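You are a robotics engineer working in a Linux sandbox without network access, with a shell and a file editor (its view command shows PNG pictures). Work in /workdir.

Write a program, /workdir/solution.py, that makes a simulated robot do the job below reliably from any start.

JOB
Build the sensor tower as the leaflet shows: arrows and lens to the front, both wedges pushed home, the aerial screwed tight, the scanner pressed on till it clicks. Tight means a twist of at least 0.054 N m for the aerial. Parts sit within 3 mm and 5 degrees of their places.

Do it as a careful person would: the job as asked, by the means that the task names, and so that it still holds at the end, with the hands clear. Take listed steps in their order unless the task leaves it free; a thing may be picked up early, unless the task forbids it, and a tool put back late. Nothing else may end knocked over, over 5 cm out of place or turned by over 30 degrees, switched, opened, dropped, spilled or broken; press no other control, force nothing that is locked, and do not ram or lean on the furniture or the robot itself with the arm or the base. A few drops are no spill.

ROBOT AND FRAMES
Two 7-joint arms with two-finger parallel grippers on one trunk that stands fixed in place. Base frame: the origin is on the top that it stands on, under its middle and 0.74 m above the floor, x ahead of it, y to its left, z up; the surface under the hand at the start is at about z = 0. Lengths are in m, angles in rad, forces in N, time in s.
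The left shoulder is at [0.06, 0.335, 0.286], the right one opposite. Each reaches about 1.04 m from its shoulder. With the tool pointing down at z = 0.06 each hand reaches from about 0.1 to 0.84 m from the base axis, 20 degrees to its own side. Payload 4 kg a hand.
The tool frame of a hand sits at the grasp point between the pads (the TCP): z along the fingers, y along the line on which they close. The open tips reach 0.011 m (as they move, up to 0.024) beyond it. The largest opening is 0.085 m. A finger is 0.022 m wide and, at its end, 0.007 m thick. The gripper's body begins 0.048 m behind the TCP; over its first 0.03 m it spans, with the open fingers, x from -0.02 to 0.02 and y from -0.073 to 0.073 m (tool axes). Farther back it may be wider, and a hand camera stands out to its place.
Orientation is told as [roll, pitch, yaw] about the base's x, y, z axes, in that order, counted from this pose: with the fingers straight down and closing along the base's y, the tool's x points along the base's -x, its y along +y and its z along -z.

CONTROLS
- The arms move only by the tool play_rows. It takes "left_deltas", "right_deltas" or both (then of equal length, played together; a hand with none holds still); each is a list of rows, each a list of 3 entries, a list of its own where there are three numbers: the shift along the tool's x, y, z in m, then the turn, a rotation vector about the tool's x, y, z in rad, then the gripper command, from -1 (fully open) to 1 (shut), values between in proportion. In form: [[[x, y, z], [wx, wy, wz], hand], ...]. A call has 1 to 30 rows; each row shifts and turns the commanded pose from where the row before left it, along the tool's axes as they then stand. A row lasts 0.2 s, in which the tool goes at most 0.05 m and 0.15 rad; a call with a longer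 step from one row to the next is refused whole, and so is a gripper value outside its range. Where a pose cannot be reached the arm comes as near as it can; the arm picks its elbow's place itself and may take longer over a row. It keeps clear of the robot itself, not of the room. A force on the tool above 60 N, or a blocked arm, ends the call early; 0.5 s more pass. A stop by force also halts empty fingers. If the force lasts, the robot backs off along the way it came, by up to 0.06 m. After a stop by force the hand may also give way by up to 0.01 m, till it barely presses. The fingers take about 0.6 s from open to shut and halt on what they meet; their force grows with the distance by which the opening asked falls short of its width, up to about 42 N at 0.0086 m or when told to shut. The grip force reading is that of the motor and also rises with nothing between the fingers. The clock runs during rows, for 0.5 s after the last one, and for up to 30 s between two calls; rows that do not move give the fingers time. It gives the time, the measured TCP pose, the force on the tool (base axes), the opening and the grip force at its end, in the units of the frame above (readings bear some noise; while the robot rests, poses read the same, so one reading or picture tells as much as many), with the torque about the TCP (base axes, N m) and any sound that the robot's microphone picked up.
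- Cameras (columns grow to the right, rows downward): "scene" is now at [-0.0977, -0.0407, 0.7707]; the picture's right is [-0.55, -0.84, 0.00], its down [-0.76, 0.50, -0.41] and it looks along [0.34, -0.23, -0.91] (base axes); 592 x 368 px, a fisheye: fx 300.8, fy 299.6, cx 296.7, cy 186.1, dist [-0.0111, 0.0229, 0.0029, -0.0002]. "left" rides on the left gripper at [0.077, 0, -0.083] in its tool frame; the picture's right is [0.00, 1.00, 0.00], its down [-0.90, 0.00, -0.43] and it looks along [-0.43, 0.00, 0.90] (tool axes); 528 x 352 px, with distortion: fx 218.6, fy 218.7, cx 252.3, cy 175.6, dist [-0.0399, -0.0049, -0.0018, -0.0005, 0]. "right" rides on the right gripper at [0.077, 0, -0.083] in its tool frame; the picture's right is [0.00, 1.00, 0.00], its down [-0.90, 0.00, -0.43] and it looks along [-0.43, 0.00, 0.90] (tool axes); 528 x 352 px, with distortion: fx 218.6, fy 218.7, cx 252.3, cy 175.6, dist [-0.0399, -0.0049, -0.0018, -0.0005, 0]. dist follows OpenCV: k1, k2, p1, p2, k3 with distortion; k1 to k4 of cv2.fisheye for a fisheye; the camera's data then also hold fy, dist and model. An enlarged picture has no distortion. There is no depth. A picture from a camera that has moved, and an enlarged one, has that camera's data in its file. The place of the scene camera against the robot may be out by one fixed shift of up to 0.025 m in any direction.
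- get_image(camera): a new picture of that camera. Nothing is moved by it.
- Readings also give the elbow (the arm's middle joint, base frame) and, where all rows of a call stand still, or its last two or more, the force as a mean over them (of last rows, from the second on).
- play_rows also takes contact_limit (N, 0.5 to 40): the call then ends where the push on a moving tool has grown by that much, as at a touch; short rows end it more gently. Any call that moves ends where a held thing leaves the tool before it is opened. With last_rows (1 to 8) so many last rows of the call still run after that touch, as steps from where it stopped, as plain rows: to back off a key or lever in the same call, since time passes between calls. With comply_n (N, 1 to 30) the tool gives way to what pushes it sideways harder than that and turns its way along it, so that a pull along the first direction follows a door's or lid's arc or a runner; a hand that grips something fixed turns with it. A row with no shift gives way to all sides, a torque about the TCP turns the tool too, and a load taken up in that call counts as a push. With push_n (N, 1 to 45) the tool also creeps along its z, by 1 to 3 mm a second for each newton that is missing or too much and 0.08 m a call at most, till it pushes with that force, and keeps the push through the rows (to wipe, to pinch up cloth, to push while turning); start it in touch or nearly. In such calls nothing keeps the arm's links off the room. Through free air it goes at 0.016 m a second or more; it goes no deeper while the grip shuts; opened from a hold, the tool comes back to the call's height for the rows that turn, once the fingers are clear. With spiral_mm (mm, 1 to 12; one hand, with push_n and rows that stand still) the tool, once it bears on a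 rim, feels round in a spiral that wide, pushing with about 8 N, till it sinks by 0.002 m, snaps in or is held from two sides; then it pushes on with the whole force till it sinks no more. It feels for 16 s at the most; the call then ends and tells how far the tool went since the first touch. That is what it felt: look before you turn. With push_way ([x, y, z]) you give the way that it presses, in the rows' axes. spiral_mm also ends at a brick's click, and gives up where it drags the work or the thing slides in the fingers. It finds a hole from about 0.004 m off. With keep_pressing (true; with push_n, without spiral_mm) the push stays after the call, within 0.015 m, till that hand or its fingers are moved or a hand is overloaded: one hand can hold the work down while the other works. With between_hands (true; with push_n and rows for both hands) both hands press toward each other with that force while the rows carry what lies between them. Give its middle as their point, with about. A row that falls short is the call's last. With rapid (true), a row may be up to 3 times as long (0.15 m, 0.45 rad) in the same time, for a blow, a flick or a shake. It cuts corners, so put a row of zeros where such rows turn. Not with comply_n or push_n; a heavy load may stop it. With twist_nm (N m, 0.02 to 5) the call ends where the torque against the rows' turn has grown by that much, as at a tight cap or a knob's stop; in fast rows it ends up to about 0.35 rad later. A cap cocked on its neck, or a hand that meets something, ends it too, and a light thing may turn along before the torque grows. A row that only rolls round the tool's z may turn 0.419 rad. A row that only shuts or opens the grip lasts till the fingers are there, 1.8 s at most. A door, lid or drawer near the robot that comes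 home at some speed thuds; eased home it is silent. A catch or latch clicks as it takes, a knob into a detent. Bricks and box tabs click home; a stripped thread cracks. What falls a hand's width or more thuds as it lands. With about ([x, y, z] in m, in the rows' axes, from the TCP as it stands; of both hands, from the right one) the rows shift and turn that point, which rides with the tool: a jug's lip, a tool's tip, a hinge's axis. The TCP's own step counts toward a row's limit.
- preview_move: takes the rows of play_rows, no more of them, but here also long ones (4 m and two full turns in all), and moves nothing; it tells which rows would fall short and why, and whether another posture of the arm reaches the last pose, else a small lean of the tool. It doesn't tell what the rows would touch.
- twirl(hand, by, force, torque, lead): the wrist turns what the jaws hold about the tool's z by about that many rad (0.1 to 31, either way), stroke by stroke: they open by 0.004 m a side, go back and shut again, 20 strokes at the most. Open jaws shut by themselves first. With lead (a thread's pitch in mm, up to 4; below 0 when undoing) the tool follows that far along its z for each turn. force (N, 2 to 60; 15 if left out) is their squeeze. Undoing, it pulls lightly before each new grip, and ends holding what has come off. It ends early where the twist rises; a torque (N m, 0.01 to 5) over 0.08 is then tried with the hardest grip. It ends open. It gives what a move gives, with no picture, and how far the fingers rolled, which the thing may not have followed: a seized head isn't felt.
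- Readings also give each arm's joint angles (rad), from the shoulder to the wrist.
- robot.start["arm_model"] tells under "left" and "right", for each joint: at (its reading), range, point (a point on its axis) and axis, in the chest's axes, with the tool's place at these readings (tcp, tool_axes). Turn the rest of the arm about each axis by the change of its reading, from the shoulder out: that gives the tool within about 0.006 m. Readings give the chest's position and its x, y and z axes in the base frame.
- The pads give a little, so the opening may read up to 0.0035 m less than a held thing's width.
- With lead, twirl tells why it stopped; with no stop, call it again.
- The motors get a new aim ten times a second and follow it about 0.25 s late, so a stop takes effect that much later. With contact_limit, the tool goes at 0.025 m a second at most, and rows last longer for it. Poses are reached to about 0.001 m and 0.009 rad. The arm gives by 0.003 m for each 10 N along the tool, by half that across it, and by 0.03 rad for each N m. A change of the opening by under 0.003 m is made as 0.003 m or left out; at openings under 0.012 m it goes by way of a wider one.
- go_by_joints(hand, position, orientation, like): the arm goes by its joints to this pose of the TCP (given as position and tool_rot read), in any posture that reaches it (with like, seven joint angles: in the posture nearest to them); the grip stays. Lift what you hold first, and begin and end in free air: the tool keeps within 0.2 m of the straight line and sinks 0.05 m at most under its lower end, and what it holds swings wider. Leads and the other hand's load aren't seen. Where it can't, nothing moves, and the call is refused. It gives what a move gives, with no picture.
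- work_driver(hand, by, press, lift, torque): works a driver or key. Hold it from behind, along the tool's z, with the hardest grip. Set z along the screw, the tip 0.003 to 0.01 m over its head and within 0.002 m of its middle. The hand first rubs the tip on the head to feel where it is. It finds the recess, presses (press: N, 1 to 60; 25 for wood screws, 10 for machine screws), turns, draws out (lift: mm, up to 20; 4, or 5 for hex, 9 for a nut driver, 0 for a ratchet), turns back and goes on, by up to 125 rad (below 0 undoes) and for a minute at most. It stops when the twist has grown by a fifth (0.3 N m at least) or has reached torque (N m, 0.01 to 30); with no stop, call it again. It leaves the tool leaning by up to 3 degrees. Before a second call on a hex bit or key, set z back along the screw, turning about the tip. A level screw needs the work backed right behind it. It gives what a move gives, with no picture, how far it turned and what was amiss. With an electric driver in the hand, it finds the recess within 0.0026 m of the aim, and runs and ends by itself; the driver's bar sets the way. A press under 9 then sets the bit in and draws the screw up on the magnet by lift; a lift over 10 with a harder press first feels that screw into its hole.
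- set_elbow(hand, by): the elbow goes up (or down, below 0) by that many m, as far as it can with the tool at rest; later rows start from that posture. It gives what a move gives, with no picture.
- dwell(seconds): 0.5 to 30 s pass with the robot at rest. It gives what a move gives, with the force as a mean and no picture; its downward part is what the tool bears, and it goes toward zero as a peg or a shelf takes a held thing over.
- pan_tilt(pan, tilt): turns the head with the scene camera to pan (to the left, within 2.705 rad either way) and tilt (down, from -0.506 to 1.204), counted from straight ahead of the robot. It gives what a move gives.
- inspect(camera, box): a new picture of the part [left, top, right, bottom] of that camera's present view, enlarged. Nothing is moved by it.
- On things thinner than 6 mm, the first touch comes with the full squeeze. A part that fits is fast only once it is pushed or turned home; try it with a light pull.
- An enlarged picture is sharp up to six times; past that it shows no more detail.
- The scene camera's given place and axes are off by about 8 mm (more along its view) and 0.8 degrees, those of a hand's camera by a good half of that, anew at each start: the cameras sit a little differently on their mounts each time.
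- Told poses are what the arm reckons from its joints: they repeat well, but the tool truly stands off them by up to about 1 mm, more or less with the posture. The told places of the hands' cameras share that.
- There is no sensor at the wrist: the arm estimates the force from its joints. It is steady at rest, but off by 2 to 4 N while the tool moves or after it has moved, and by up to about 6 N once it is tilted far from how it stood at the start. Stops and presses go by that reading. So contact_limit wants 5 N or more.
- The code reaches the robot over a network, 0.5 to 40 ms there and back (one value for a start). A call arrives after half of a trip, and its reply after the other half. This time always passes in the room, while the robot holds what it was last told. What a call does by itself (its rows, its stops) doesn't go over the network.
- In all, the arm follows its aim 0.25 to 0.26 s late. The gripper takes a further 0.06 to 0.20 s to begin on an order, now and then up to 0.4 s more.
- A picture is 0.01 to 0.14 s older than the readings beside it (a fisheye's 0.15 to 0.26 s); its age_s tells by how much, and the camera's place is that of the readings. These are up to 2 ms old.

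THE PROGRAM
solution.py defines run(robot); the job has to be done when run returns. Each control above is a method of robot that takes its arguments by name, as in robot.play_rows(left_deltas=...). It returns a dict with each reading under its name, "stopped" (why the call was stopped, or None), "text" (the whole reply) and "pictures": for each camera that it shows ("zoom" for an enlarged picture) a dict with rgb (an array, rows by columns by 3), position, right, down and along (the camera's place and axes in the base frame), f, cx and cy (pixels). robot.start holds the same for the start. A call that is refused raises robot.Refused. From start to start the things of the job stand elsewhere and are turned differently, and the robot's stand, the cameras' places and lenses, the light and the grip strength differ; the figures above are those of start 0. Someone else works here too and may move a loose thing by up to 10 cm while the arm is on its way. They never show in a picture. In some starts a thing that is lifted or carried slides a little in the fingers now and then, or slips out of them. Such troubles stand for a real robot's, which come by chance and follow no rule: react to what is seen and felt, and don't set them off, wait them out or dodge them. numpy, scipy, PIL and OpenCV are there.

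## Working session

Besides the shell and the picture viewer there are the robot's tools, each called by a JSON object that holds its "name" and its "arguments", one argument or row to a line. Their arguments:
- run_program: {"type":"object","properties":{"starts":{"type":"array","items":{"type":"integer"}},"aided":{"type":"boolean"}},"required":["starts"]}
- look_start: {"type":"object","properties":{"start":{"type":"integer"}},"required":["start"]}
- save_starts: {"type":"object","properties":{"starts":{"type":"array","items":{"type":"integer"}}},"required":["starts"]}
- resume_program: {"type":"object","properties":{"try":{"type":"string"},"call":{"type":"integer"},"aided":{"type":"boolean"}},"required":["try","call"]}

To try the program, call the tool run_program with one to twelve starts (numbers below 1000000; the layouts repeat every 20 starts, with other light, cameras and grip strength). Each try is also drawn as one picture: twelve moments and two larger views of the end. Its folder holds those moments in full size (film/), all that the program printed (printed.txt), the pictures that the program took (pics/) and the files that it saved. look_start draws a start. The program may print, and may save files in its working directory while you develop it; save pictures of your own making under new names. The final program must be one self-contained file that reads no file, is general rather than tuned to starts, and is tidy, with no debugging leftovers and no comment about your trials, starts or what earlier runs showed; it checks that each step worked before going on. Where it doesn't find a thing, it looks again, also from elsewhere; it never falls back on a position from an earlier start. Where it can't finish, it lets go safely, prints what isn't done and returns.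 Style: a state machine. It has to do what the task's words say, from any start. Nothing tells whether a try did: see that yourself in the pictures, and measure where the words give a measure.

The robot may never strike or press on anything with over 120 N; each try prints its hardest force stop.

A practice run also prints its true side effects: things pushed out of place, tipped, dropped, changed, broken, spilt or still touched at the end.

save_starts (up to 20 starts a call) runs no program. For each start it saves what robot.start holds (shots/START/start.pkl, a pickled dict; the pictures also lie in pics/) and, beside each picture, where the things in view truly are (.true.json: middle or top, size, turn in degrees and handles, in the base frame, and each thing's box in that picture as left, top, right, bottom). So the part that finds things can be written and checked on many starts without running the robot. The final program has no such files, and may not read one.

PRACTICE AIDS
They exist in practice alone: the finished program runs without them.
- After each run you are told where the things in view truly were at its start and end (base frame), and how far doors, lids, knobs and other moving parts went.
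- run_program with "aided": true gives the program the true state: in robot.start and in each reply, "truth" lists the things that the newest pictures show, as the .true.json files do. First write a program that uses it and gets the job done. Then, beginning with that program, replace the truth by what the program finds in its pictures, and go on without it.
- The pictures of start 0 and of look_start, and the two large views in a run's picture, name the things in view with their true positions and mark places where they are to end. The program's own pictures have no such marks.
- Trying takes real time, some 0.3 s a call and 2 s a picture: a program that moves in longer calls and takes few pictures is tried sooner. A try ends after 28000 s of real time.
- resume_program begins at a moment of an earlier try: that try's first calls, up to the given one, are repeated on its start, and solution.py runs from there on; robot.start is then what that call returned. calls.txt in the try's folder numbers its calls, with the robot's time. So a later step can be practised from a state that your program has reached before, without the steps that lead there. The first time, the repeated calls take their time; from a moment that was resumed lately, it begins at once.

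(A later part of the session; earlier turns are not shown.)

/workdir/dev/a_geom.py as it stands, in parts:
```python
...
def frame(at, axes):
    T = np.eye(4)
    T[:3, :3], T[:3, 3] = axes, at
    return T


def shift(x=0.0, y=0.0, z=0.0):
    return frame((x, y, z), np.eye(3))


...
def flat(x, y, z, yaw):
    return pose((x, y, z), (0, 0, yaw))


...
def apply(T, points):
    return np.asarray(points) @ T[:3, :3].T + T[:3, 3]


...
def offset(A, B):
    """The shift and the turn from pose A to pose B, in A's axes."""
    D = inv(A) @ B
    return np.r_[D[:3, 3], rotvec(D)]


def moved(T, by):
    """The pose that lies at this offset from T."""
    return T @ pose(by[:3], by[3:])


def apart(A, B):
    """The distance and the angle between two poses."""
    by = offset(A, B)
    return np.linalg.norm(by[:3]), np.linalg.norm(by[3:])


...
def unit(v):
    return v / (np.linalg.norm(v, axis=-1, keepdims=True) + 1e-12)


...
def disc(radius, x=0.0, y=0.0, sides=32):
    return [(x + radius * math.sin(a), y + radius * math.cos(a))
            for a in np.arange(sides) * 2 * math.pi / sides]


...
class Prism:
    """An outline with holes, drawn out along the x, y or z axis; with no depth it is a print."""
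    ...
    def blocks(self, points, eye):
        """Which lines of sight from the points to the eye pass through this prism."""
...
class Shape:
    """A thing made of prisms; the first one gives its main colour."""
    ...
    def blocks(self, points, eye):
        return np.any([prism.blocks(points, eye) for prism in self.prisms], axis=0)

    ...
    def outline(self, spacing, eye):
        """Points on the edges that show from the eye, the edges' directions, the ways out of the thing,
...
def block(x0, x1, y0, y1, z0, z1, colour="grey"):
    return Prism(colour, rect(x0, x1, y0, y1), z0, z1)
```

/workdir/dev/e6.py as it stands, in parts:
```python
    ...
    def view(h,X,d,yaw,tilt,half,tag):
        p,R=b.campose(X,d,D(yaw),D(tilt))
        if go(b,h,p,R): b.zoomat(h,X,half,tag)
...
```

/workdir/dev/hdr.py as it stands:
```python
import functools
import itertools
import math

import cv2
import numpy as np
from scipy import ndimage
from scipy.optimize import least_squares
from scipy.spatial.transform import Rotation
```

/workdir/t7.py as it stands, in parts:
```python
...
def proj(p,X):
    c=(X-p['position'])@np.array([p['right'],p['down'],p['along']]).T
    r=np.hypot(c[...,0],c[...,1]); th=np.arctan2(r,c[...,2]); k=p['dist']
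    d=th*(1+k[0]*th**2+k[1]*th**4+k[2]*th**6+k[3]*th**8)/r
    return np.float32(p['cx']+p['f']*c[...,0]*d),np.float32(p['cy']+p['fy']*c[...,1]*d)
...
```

View /workdir/m.png

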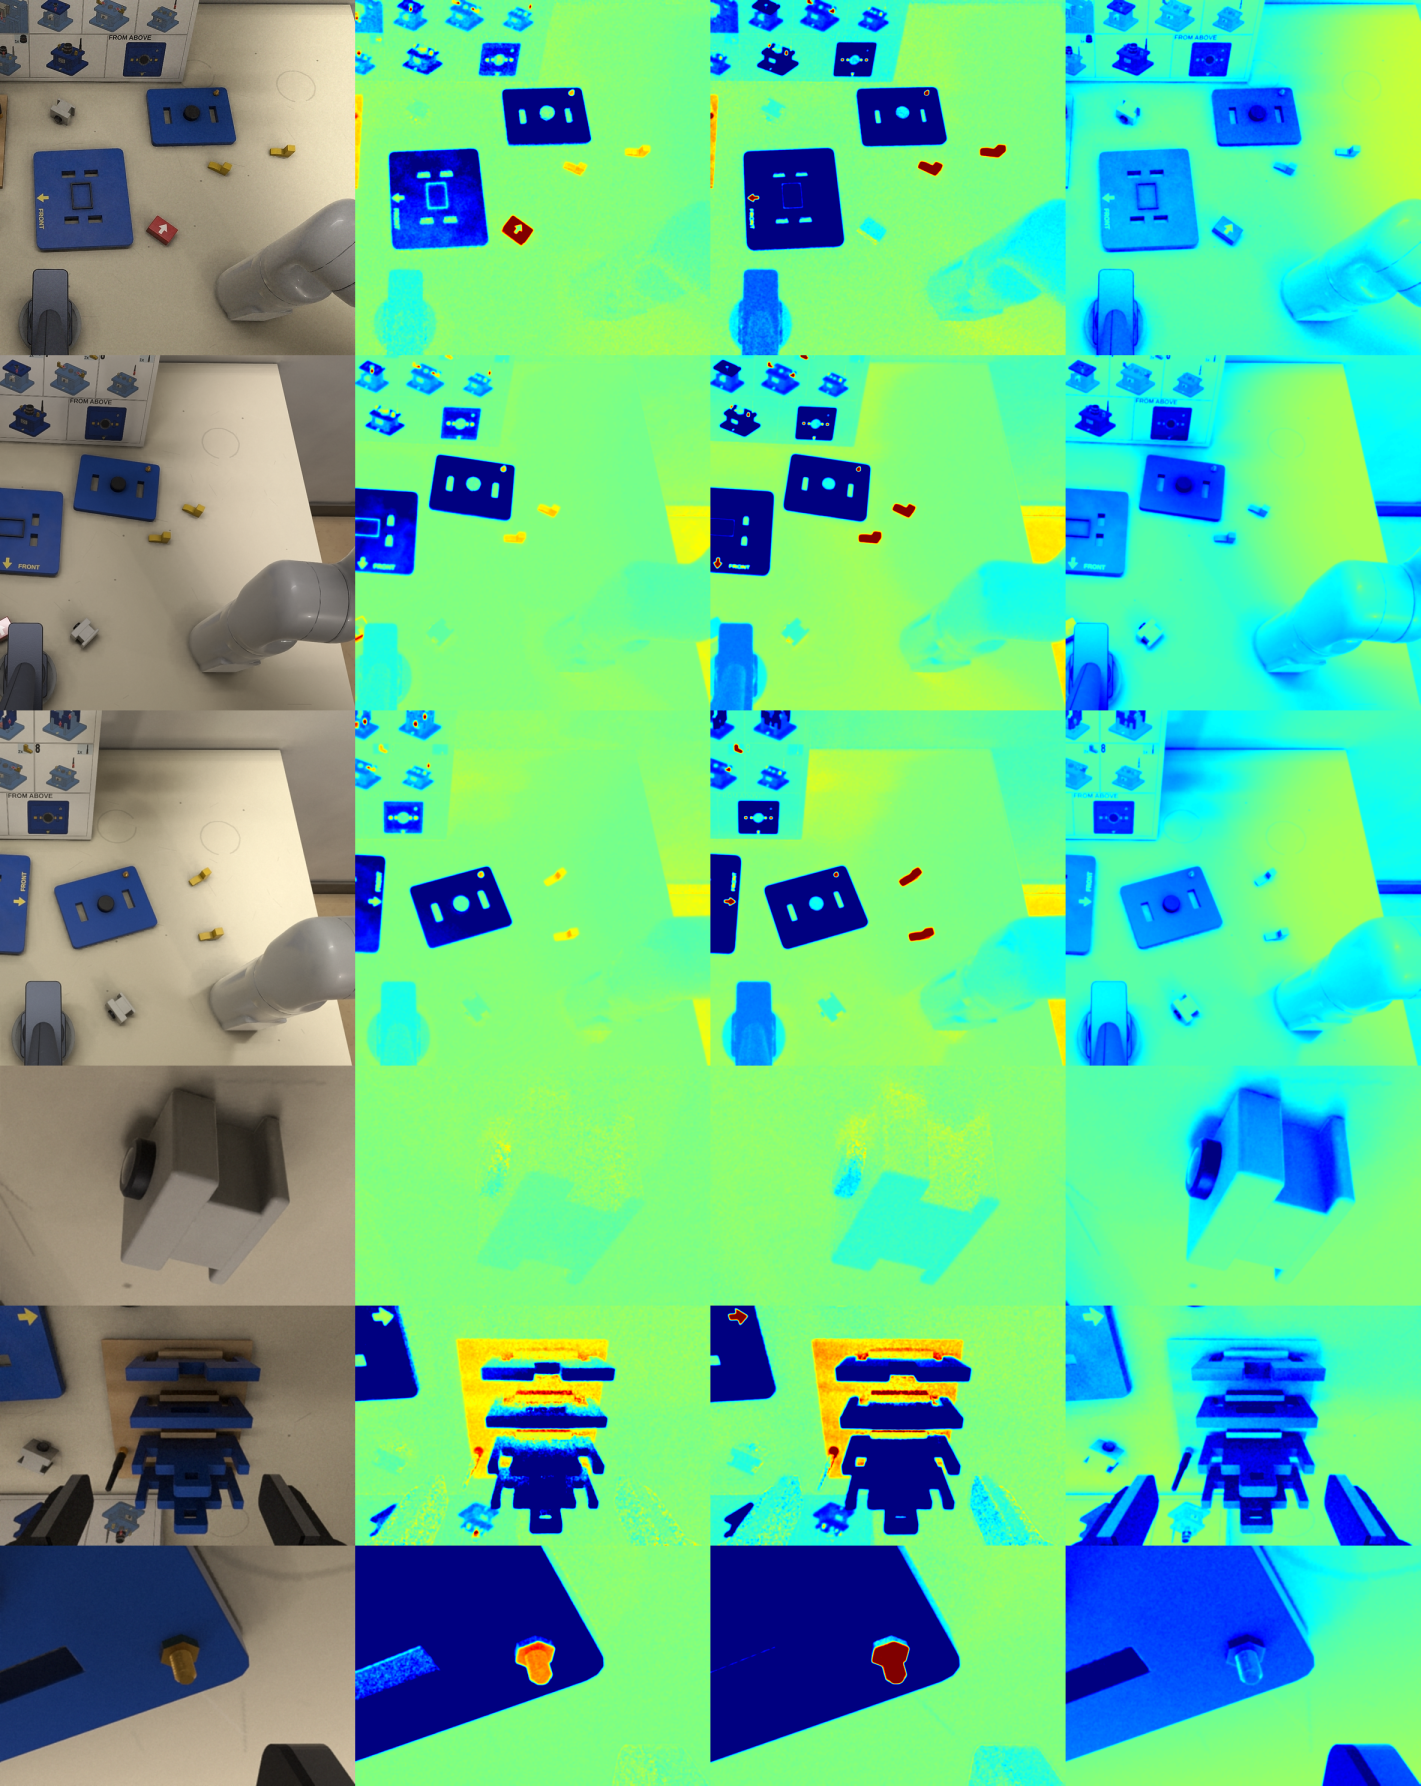

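```bash
cd /workdir && cat > dev/c_vision.py <<'E'


# ---------------------------------------------------------------- vision
# "Items" are lists of (shape, pose). "Hiders" are items that may stand in the way of the view.

# Ranges of log(red/green), log(green/blue) and log(brightness), counted from those of the table top.
COLOURS = {
    "blue": ((-9, 0.1), (-9, -0.36), (-9, 9)),
    "red": ((0.14, 9), (-0.45, 0.08), (-9, 9)),
    "yellow": ((-0.2, 0.36), (0.4, 9), (-9, 9)),
    "brass": ((0.05, 0.7), (0.22, 9), (-9, 9)),
    "orange": ((0.2, 9), (0.0, 9), (-9, 9)),
    "wood": ((0.09, 0.5), (0.08, 0.55), (-9, 9)),
    "black": ((-0.25, 0.2), (-0.42, 0.2), (-9, -0.65)),
    "white": ((-0.15, 0.12), (-0.3, 0.1), (-0.5, 9)),
    "grey": ((-0.12, 0.06), (-0.25, -0.035), (-0.7, 9)),
}
Fit = collections.namedtuple("Fit", "T weight support")


def placed(items, T):
    return [(shape, T @ P) for shape, P in items]


def hidden(points, eye, hiders):
    """Which points a hider keeps from the eye."""
    hit = np.zeros(len(points), bool)
    sight = points - eye
    for shape, T in hiders:
        to = apply(T, shape.middle) - eye
        along = np.clip(sight @ to / (sight * sight).sum(1), 0, 1)
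        near = ~hit & (np.linalg.norm(sight * along[:, None] - to, axis=1) < shape.radius)
        if near.any():
            back = inv(T)
            hit[near] = shape.blocks(apply(back, points[near]), apply(back, eye))
    return hit


class View:
    """An undistorted picture and the pose of its camera."""

    def __init__(self, picture, mount=HERE):
        self.rgb = np.float32(picture["rgb"])
        axes = np.array([picture["right"], picture["down"], picture["along"]], float).T
        self.told = frame(picture["position"], Rotation.from_matrix(axes).as_matrix())
        self.f, self.centre = picture["f"], np.array([picture["cx"], picture["cy"]])
        self.size = np.array(self.rgb.shape[1::-1])
        self.maps = {}
        self.set_mount(mount)

    def set_mount(self, mount):
        self.T = self.told @ mount
        self.eye = self.T[:3, 3]

    def local(self, points):
        return (points - self.eye) @ self.T[:3, :3]

    def project(self, points):
        local = self.local(points)
        return self.centre + self.f * local[..., :2] / np.maximum(local[..., 2:], 1e-3)

    def shows(self, points):
        uv = self.project(points)
        return np.all((uv > 3) & (uv < self.size - 4), axis=-1)

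    def cast(self, uv, height):
        """The points at this height that these pixels show."""
        rays = np.c_[(uv - self.centre) / self.f, np.ones(len(uv))] @ self.T[:3, :3].T
        return self.eye + rays * (height - self.eye[2]) / np.minimum(rays[:, 2:], -1e-3)

    def scale(self, point):
        """The size of a pixel at this point."""
        return np.linalg.norm(point - self.eye) / self.f

    @functools.cached_property
    def tones(self):
        """Two hues and the brightness, counted from those of the table top nearby."""
        log = np.log(cv2.GaussianBlur(self.rgb, (0, 0), 1.0) + 4)
        tones = np.dstack([log[..., 0] - log[..., 1], log[..., 1] - log[..., 2], log.mean(2)])
        usual = np.float32([0.08, 0.15, 4.9])
        pale = tones[np.all(np.abs(tones - usual) < (0.2, 0.2, 0.7), axis=2)]
        pale = np.vstack([pale, np.tile(usual, (500, 1))])
        tones -= np.median(pale[pale[:, 2] >= np.median(pale[:, 2])], axis=0)
        small = tones[::8, ::8]
        bare = np.float32(np.all(np.abs(small) < (0.08, 0.07, 0.9), axis=2))
        total = cv2.GaussianBlur(np.dstack([small * bare[..., None], bare]), (0, 0), 7)
        return tones - cv2.resize(total[..., :3] / (total[..., 3:] + 0.02), tuple(self.size))

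    def colour(self, name):
        """A map from -1 to 1 of where this colour is."""
        if name not in self.maps:
            low, high = np.float32(COLOURS[name]).T
            soft = np.float32([0.04, 0.02 if name == "grey" else 0.05, 0.15])
            self.maps[name] = np.clip((np.minimum(self.tones - low, high - self.tones) / soft).min(2), -1, 1)
        return self.maps[name]

    def covered(self, items):
        """A mask of the pixels that these things take up."""
        mask = np.zeros(self.rgb.shape[:2], np.uint8)
        for shape, T in items:
            for prism in shape.prisms:
                ends = [np.c_[prism.rings[0], np.full(len(prism.rings[0]), z)] for z in (prism.low, prism.high)]
                points = apply(T, np.vstack(ends) @ prism.axes.T)
                if self.local(points)[:, 2].min() > 0.005:
                    cv2.fillConvexPoly(mask, cv2.convexHull(np.int32(self.project(points))), 1)
        return cv2.dilate(mask, np.ones((5, 5), np.uint8)) > 0

    def edges(self, items, hiders=(), spacing=6):
        """Points on the edges that show, the ways out of the things there, and which are on a silhouette."""
        found = []
        for k, (shape, T) in enumerate(items):
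            eye = apply(inv(T), self.eye)
            point, run, out, rim = shape.outline(spacing * self.scale(apply(T, shape.middle)), eye)
            point, run, out = apply(T, point), run @ T[:3, :3].T, out @ T[:3, :3].T
            sight = unit(self.eye - point)
            good = self.shows(point) & (np.abs((run * sight).sum(1)) < 0.96)
            good[good] = ~hidden((point + MM * sight)[good], self.eye, [*items[:k], *items[k + 1:], *hiders])
            found.append((point[good], run[good], out[good], rim[good]))
        return [np.concatenate(column) for column in zip(*found)]

    def steps(self, uv, normal, reach):
        """The places and weights of the four clearest steps of colour across each of these pixels."""
        across = np.arange(-reach - 3, reach + 4, 1.0)
        profile = 0
        for aside in (-3, -1.5, 0, 1.5, 3):
            at = np.float32((uv + aside * normal[:, ::-1] * (1, -1))[:, None] + across[:, None] * normal[:, None])
            profile += cv2.remap(self.rgb, at[..., 0], at[..., 1], cv2.INTER_LINEAR, None, cv2.BORDER_REPLICATE) / 5
        slope = ndimage.gaussian_filter1d(profile, 1.0, axis=1, order=1)
        level = ndimage.gaussian_filter1d(profile, 2.0, axis=1)
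        hue = np.cross(slope, unit(level + 10))
        size = np.sqrt((slope ** 2).sum(2) + 3 * (hue ** 2).sum(2))
        a, b, c = size[:, 2:-4], size[:, 3:-3], size[:, 4:-2]
        contrast = b / (level[:, 3:-3].mean(2) + 30)
        weight = np.where((b > a) & (b >= c), contrast ** 2 / (contrast ** 2 + 0.04 ** 2), 0)
        at = across[3:-3] + np.clip(0.5 * (a - c) / (a - 2 * b + c - 1e-9), -0.5, 0.5)
        best = np.argsort(-weight, axis=1)[:, :4]
        return np.take_along_axis(at, best, 1), np.take_along_axis(weight, best, 1)

    def fit(self, items, start, slack, reach, hiders=()):
        """Moves the items' common frame from `start` till their edges lie on those of the picture.
        `slack` is how far it may be off in each of its six ways; `reach` how far off an edge is looked for."""
        T, slack = start, np.array(slack)
        weight, support = np.zeros((6, 6)), 0.0
        pixels = max(4.0, reach / self.scale(apply(start @ items[0][1], items[0][0].middle)))
        for span in np.geomspace(pixels, 3, 2 + int(math.log2(pixels / 3))).round():
            point, run, _, rim = self.edges(placed(items, T), hiders)
            if len(point) < 8:
                return Fit(start, np.zeros((6, 6)), 0.0)
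            uv, local = self.project(point), self.local(point)
            normal = unit(self.project(point + 1e-4 * run) - uv)[:, ::-1] * (1, -1)
            at, strength = self.steps(uv, normal, span)
            pull = np.c_[normal, -(normal * local[:, :2]).sum(1) / local[:, 2]] * self.f / local[:, 2:]
            pull = pull @ self.T[:3, :3].T @ T[:3, :3]
            J = np.c_[pull, np.cross(apply(inv(T), point), pull)]
            prior, step = np.diag(slack ** -2.0), np.zeros(6)
            for spread in np.geomspace(span / 2, max(0.7, span / 6), 10):
                share = strength * np.exp(-0.5 * ((at - (J @ step)[:, None]) / spread) ** 2)
                total = share.sum(1)
                trust = 0.3 * total / (total + 0.3) * strength.max(1) / spread ** 2
                weight = J.T @ (J * trust[:, None])
                wish = J.T @ (trust * (share * at).sum(1) / (total + 1e-9))
                step = np.linalg.solve(weight + prior, wish - prior @ offset(start, T))
            T = moved(T, step)
            support = np.average(np.minimum(total / 0.4, 1), weights=0.3 + rim)
        return Fit(T, weight, support)

    def probes(self, items, hiders=()):
        """Groups of (colour, points, weight): the faces that show, and a band round the first item."""
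        points, colours = [], []
        for k, (shape, T) in enumerate(items):
            point, normal, colour = shape.skin
            eye = apply(inv(T), self.eye)
            good = (normal * unit(eye - point)).sum(1) > 0.25
            good &= (colour != "grey") | (normal @ T[2, :3] > 0.7)
            point, colour = (point + 0.02 * MM * normal)[good], colour[good]
            good = ~shape.blocks(point, eye)
            good &= ~hidden(apply(T, point), self.eye, [*items[:k], *items[k + 1:], *hiders])
            points.append(apply(T, point[good]))
            colours.append(colour[good])
        points, colours = np.vstack(points), np.concatenate(colours)
        shape, T = items[0]
        groups = [(name, points[colours == name], 1.0 if name == shape.colour else 0.25)
                  for name in np.unique(colours) if np.sum(colours == name) >= 3]
        eye = apply(inv(T), self.eye)
        point, _, out, rim = shape.outline(shape.radius / 6, eye)
        band = (point + out * (2 * MM + shape.radius / 25))[rim]
        beyond = band + unit(band - eye) * 2 * shape.radius
        band = apply(T, band[~shape.blocks(beyond, eye)])
        return groups + [(shape.colour, band[~hidden(band, self.eye, [*items[1:], *hiders])], -0.7)]

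    def rate(self, groups, shifts, mask=None):
        """How well the colours suit the probes, from -1 to 1, at each of these shifts."""
        total = np.zeros(len(shifts))
        for name, points, weight in groups:
            points = points[::1 + len(points) // 120]
            if len(points):
                uv = np.float32(self.project(points + shifts[:, None]))
                found = self.colour(name) if mask is None else np.where(mask, np.float32(0), self.colour(name))
                total += weight * cv2.remap(found, uv[..., 0], uv[..., 1], cv2.INTER_LINEAR).mean(1)
        return total / sum(abs(weight) for _, _, weight in groups)

    def likeness(self, items, hiders=(), band=True):
        """How well the picture's colours suit the items where they stand, from -1 to 1."""
        groups = [(name, points[self.shows(points)], weight) for name, points, weight in self.probes(items, hiders)]
        groups = [group for group in groups if len(group[1]) >= 3 and (band or group[2] > 0)]
        return self.rate(groups, np.zeros((1, 3)))[0] if any(group[2] > 0 for group in groups) else 0.0

    def guesses(self, items, rests, yaws, allowed, mask, count):
        """The likeliest poses of the items, going by colour alone. `rests` are the ways they may lie."""
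        shape = items[0][0]
        marked = np.uint8((self.colour(shape.colour) > 0) & ~mask)
        marked = cv2.morphologyEx(marked, cv2.MORPH_OPEN, np.ones((3, 3), np.uint8))
        uv = np.argwhere(marked)[:, ::-1]
        pitch = min(max(2.5 * MM, shape.radius / 12), 8 * MM)
        rated = []
        for rest in rests:
            middle = apply(rest, shape.middle)
            spots = self.cast(uv, middle[2])[:, :2]
            spots = np.unique(np.round(spots[allowed(spots)] / pitch), axis=0)
            for group in patches(spots, int(shape.radius / 2 / pitch), (0.25 * shape.radius / pitch) ** 2):
                shifts = np.c_[(group - group.mean(0)) * pitch, np.zeros(len(group))]
                for yaw in yaws:
                    T = flat(*group.mean(0) * pitch, 0, yaw) @ shift(*-middle[:2]) @ rest
                    score = self.rate(self.probes(placed(items, T)), shifts, mask)
                    rated.append((score.max(), shift(*shifts[score.argmax()]) @ T))
        best = []
        for score, T in sorted(rated, key=lambda pair: -pair[0]):
            if len(best) == count or score < 0.1:
                break
            if all(gap > shape.radius / 2 or angle > 25 * DEG for gap, angle in (apart(T, B) for B in best)):
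                best.append(T)
        return best


def patches(cells, margin, least):
    """Splits grid cells into connected patches, each grown by a margin; small ones are left out."""
    if not len(cells):
        return []
    corner = cells.min(0) - margin - 1
    cells = np.int32(cells - corner)
    grid = np.zeros(cells.max(0) + margin + 2, bool)
    grid[tuple(cells.T)] = True
    labels, count = ndimage.label(ndimage.binary_dilation(grid, iterations=margin))
    sizes = ndimage.sum_labels(grid, labels, range(1, count + 1))
    found = [np.argwhere(labels == k + 1) + corner for k in np.argsort(-sizes)[:8] if sizes[k] >= least]
    return [patch[::1 + len(patch) // 4000] for patch in found]
E
sed -i 's/^import functools/import collections\nimport functools/' dev/hdr.py
cat > dev/dbg.py <<'E'
def draw(view, items, hiders=(), scale=2, gain=1.5):
    im = np.uint8(np.clip(255 * (view.rgb[..., ::-1] / 255) ** (1 / gain), 0, 255))
    im = cv2.resize(im, None, fx=scale, fy=scale, interpolation=cv2.INTER_CUBIC)
    if items:
        point,_,_,rim = view.edges(items, hiders, 5)
        for (u, v), r in zip(view.project(point), rim):
            cv2.circle(im, (int(((u + .5) * scale - .5) * 16), int(((v + .5) * scale - .5) * 16)), 14, (0, 255, 0) if r else (0, 0, 255), -1, cv2.LINE_AA, 4)
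    return im
def tile(ims,cols,fx=1,out='m.png'):
    h=max(i.shape[0] for i in ims); w=max(i.shape[1] for i in ims)
    ims=[cv2.copyMakeBorder(i,0,h-i.shape[0],0,w-i.shape[1],0) for i in ims]; ims+=[ims[0]*0]*(-len(ims)%cols)
    cv2.imwrite(out,cv2.resize(np.vstack([np.hstack(ims[i:i+cols]) for i in range(0,len(ims),cols)]),None,fx=fx,fy=fx,interpolation=cv2.INTER_AREA))
def P6(T): return np.round(np.r_[T[:3,3]*1e3,Rotation.from_matrix(T[:3,:3]).as_euler('xyz',degrees=True)],1)
def O6(A,B):
    o=offset(A,B); return np.round(np.r_[o[:3]*1e3,o[3:]/DEG],2)
np.set_printoptions(suppress=True,precision=2,linewidth=170)
E
cat > t8.py <<'E'
import pickle,json,time
for f in ['hdr','a_geom','b_parts','c_vision','dbg']: exec(open(f'dev/{f}.py').read())
COLUMN=Shape(Prism('grey',disc(52),0,45),block(-70,72,-22,22,45,112),Prism('grey',[(10,110),(-35,110),(-185,720),(-140,720)],-24,24,'y'))
FULL=[(HOLDER,HERE)]+[(s,shift(-.015,y,.012)) for s,y in((FRONT,-.075),(REAR,-.025),(WALL,.025),(WALL,.075))]+[(AERIAL,shift(.077,.05,.012))]
ims=[]
for s in (0,2,3,16):
    L=pickle.load(open(f'runs/008_start{s}/log.pkl','rb')); V=[View(e['pic']) for e in L]
    v=V[0]; hid=[(COLUMN,HERE)]
    t=time.time()
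    fs=[v.fit([(TABLE,HERE)],shift(x,y),[.05,.05,.01,.01,.01,.01],0.05,hid) for x in (.15,.21,.27,.33) for y in np.arange(-.12,.15,.06)]
    tb=max(fs,key=lambda f:f.support); print(s,'table',P6(tb.T),np.round(sorted(f.support for f in fs)[::-1][:8],2),time.time()-t)
    fs=[v.fit([(LEAFLET,HERE)],flat(tb.T[0,3]+x,y,0,-90*DEG),[.03,.03,.005,.005,.005,.04],0.03,hid) for x in (.28,.24) for y in np.arange(-.24,.25,.04)]
    lf=max(fs,key=lambda f:f.support); print(s,'leaf',P6(lf.T),np.round(sorted(f.support for f in fs)[::-1][:8],2),time.time()-t)
    hid.append((LEAFLET,lf.T)); ims.append(draw(v,[(TABLE,tb.T)]+hid,scale=1))
    allowed=lambda p:np.all(np.abs(p-tb.T[:2,3])<(.4,.6),axis=1)
    show={1:[],2:[]}
    for name,items,n in [('base',[(BASE,HERE)],48),('holder',FULL,36),('roof',[(ROOF,HERE)],48),('gyro',[(GYRO,HERE)],24),('cam',[(CAMERA,HERE)],24),('wedge',[(WEDGE,HERE)],24),('scan',[(SCANNER,HERE)],1)]:
        for k in (1,2):
            v=V[k]; t=time.time()
            gs=v.guesses(items,[HERE],np.arange(n)*2*np.pi/n,allowed,v.covered(hid),5); t1=time.time()-t
            r=[]
            for g in gs:
                f=v.fit(items,g,[.01,.01,.01 if name=='base' else .003,.005,.005,.15],0.008,hid); r.append((v.likeness(placed(items,f.T),hid),f.support,f.T))
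            r.sort(key=lambda x:-x[0]-x[1])
            print('  ',name,k,'%.1f %.1f'%(t1,time.time()-t),[(round(float(a),2),round(float(b),2),*[int(x) for x in P6(T)[[0,1,5]]]) for a,b,T in r[:3]])
            if r: show[k]+=placed(items,r[0][2])
    for k in (1,2): ims.append(draw(V[k],show[k],scale=1))
tile(ims,3)
E
python3 t8.py
```

```text
0 table [297.4 -69.7  -5.   -0.5  -0.6  -0.8] [0.86 0.86 0.85 0.85 0.55 0.54 0.52 0.52] 0.35016942024230957
0 leaf [582.6 -71.6   5.8  -0.2  -0.1 -90.1] [0.9  0.73 0.7  0.7  0.66 0.65 0.62 0.6 ] 0.5834805965423584
   base 1 1.3 1.4 [(0.59, 0.82, 225, -68, -177), (0.54, 0.81, 225, -68, 2), (0.23, 0.25, 231, -101, -25)]
   base 2 1.0 1.1 [(0.59, 0.83, 225, -68, -177), (0.54, 0.82, 225, -68, 2), (0.16, 0.23, 231, -63, -75)]
   holder 1 1.0 1.3 [(0.74, 0.91, 349, 165, -91), (0.19, 0.37, 336, 156, 110), (0.16, 0.35, 351, 167, 138)]
   holder 2 0.6 0.6 [(-0.14, 0.17, 369, 140, -26)]
   roof 1 1.3 1.3 [(0.05, 0.56, 327, 192, 178), (0.15, 0.43, 260, -61, 92), (0.19, 0.37, 364, 184, -3)]
   roof 2 1.1 1.1 [(0.74, 0.95, 398, -287, -88), (0.63, 0.9, 398, -287, 91), (0.31, 0.37, 399, -288, 119)]
   gyro 1 0.0 0.0 []
   gyro 2 0.2 0.2 [(0.83, 1.0, 161, -208, 50), (0.83, 1.0, 161, -208, 51), (0.81, 0.98, 161, -208, -129)]
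   cam 1 1.1 1.1 [(0.98, 0.78, 402, -34, -122), (0.79, 0.63, 407, -37, 58), (0.74, 0.62, 409, -34, 136)]
   cam 2 1.5 1.5 [(0.98, 0.82, 402, -35, -121), (0.79, 0.62, 407, -37, 58), (0.71, 0.61, 408, -35, 134)]
   wedge 1 0.1 0.2 [(0.16, 0.82, 415, 91, -170), (0.08, 0.64, 414, 81, 149), (0.12, 0.59, 414, 96, -150)]
   wedge 2 0.3 0.3 [(0.89, 0.99, 287, -327, -120), (0.84, 0.98, 320, -451, -100), (0.85, 0.97, 320, -451, -97)]
   scan 1 0.1 0.1 [(0.93, 0.86, 185, 114, 0), (-0.06, 0.27, 97, -7, 0)]
   scan 2 0.1 0.1 [(-0.08, 0.22, 100, -8, 0)]
2 table [303.2 -72.   -1.3  -0.    0.1  -0.5] [0.85 0.84 0.84 0.84 0.57 0.52 0.5  0.5 ] 0.3384437561035156
2 leaf [ 577.3 -150.     6.    -0.2    0.   -88.8] [0.89 0.64 0.63 0.57 0.57 0.53 0.52 0.5 ] 0.5662450790405273
   base 1 1.0 1.1 [(0.61, 0.91, 313, -84, -86), (0.52, 0.9, 313, -84, 93), (0.22, 0.46, 313, -74, 3)]
   base 2 0.8 0.9 [(0.61, 0.91, 313, -84, -86), (0.52, 0.9, 313, -84, 93), (0.18, 0.24, 322, -294, 0)]
   holder 1 0.8 1.1 [(0.79, 0.93, 345, 173, -93), (0.22, 0.32, 344, 167, 81), (0.17, 0.32, 341, 149, 120)]
   holder 2 0.0 0.0 []
   roof 1 1.2 1.3 [(0.06, 0.55, 327, 203, 177), (0.21, 0.36, 416, 194, -7), (0.17, 0.39, 412, 189, -133)]
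   roof 2 0.8 0.9 [(0.77, 0.93, 352, -296, -95), (0.64, 0.9, 352, -296, 84), (0.17, 0.41, 308, -50, -178)]
   gyro 1 0.0 0.0 []
   gyro 2 0.2 0.2 [(0.84, 1.0, 98, -211, -145), (0.82, 0.97, 98, -211, 34), (0.54, 0.53, 98, -215, -123)]
   cam 1 0.9 1.0 [(0.96, 0.75, 181, -151, -66), (0.82, 0.33, 637, 530, 120), (0.75, 0.2, 628, 529, -179)]
   cam 2 1.3 1.3 [(0.99, 0.82, 181, -151, -66), (0.7, 0.63, 185, -151, 38), (0.72, 0.47, 187, -147, -165)]
   wedge 1 0.1 0.2 [(0.17, 0.87, 410, 97, -169), (0.12, 0.58, 404, 88, 163), (0.11, 0.57, 384, 91, 16)]
   wedge 2 0.2 0.3 [(0.87, 0.99, 220, -299, -124), (0.87, 0.96, 220, -299, -127), (0.84, 0.97, 332, -466, -101)]
   scan 1 0.1 0.1 [(0.86, 0.86, 109, 1, 0), (0.48, 0.62, 4, -40, 0), (0.0, 0.0, 163, -175, 0)]
   scan 2 0.1 0.1 [(0.85, 0.88, 109, 0, 0), (0.48, 0.49, 4, -40, 0)]
3 table [303.9  73.9 -16.5   0.5  -0.6  -0.3] [0.82 0.82 0.8  0.8  0.56 0.56 0.5  0.5 ] 0.358013391494751
3 leaf [575.2  -0.1  -4.3  -0.    0.1 -93. ] [0.85 0.85 0.62 0.58 0.57 0.57 0.57 0.56] 0.610405445098877
   base 1 1.4 1.5 [(0.63, 0.84, 278, 61, -93), (0.52, 0.82, 278, 61, 86), (0.13, 0.36, 276, 52, -3)]
   base 2 0.8 0.8 [(0.61, 0.85, 278, 61, -93), (0.51, 0.83, 277, 61, 86), (0.34, 0.41, 252, 54, 176)]
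   holder 1 0.9 1.2 [(0.55, 0.49, 359, 335, -87), (0.3, 0.29, 354, 325, 81), (0.26, 0.24, 360, 338, 149)]
   holder 2 0.7 0.7 []
   roof 1 1.5 1.6 [(0.86, 0.96, 367, -144, -99), (0.64, 0.87, 367, -144, 80), (0.53, 0.28, 370, -143, -74)]
   roof 2 0.8 0.8 [(0.76, 0.97, 371, -144, -99), (0.65, 0.93, 371, -144, 80), (0.27, 0.4, 272, 29, 176)]
   gyro 1 0.2 0.3 [(0.24, 0.68, 78, 70, -58), (0.25, 0.58, 77, 72, 126), (0.2, 0.55, 80, 79, 29)]
   gyro 2 0.1 0.1 [(0.04, 0.67, 62, 79, -118), (0.71, 0.0, 62, 85, 135), (0.71, 0.0, 62, 85, -45)]
   cam 1 1.1 1.2 [(0.88, 0.76, 77, -67, 133), (0.73, 0.59, 73, -71, -45), (0.64, 0.47, 74, -70, -135)]
   cam 2 0.9 1.0 [(0.91, 0.74, 77, -67, 134), (0.71, 0.65, 73, -71, -45), (0.65, 0.56, 74, -70, -135)]
   wedge 1 0.1 0.2 [(0.2, 0.89, 423, 267, -152), (0.14, 0.62, 398, 254, 24), (0.12, 0.51, 399, 254, -151)]
   wedge 2 0.2 0.2 [(0.81, 0.98, 315, -283, -119), (0.78, 0.99, 255, -213, -96), (0.77, 0.89, 256, -212, -103)]
   scan 1 0.1 0.1 [(0.89, 0.85, 190, 224, 0), (0.44, 0.44, -3, 47, 0)]
   scan 2 0.1 0.1 [(0.17, 0.25, 304, -537, 0), (0.16, 0.25, -4, 49, 0)]
16 table [195.6 101.9   8.4  -0.   -0.9   0.1] [0.86 0.86 0.86 0.86 0.86 0.86 0.57 0.56] 0.381011962890625
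16 leaf [469.9 117.8  10.7  -0.4   0.  -90.7] [0.9  0.68 0.65 0.63 0.62 0.61 0.59 0.55] 0.6548569202423096
   base 1 1.5 1.5 [(0.58, 0.82, 237, 114, -2), (0.47, 0.8, 236, 114, 177), (0.25, 0.36, 196, -125, 16)]
   base 2 0.7 0.8 [(0.88, 0.92, 236, 114, 177), (0.77, 0.97, 242, 115, -2), (0.76, 0.68, 251, 124, 87)]
   holder 1 0.9 1.3 [(0.76, 0.91, 248, 346, -88), (0.42, 0.35, 245, 347, 91), (0.25, 0.28, 239, 350, 118)]
   holder 2 0.0 0.0 []
   roof 1 1.4 1.5 [(0.75, 0.88, 227, -111, -73), (0.63, 0.83, 227, -111, 106), (0.48, 0.36, 230, -111, -94)]
   roof 2 0.7 0.8 [(0.75, 0.92, 228, -111, -73), (0.63, 0.87, 228, -111, 106), (0.33, 0.27, 229, -111, 89)]
   gyro 1 0.2 0.2 [(0.95, 0.88, -17, 106, 69), (0.95, 0.85, -17, 106, 70), (0.88, 0.91, -17, 107, -110)]
   gyro 2 0.0 0.0 []
   cam 1 0.9 0.9 [(0.99, 0.8, 40, -125, -145), (0.62, 0.37, 43, -131, -57), (0.57, 0.24, 39, -124, -16)]
   cam 2 0.6 0.6 [(1.0, 0.74, 40, -125, -145), (0.59, 0.45, 43, -124, -124), (0.58, 0.38, 43, -126, 0)]
   wedge 1 0.2 0.2 [(0.16, 0.71, 314, 280, -144), (0.13, 0.66, 313, 280, -145), (0.12, 0.58, 296, 266, 37)]
   wedge 2 0.2 0.2 [(0.95, 0.97, 286, -291, -58), (0.72, 0.91, 172, -296, -82), (0.64, 0.93, 172, -295, -85)]
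   scan 1 0.1 0.1 [(0.91, 0.91, 7, 216, -1), (0.0, 0.41, 20, -158, 0)]
   scan 2 0.1 0.1 [(-0.01, 0.24, 147, 89, 0)]
```

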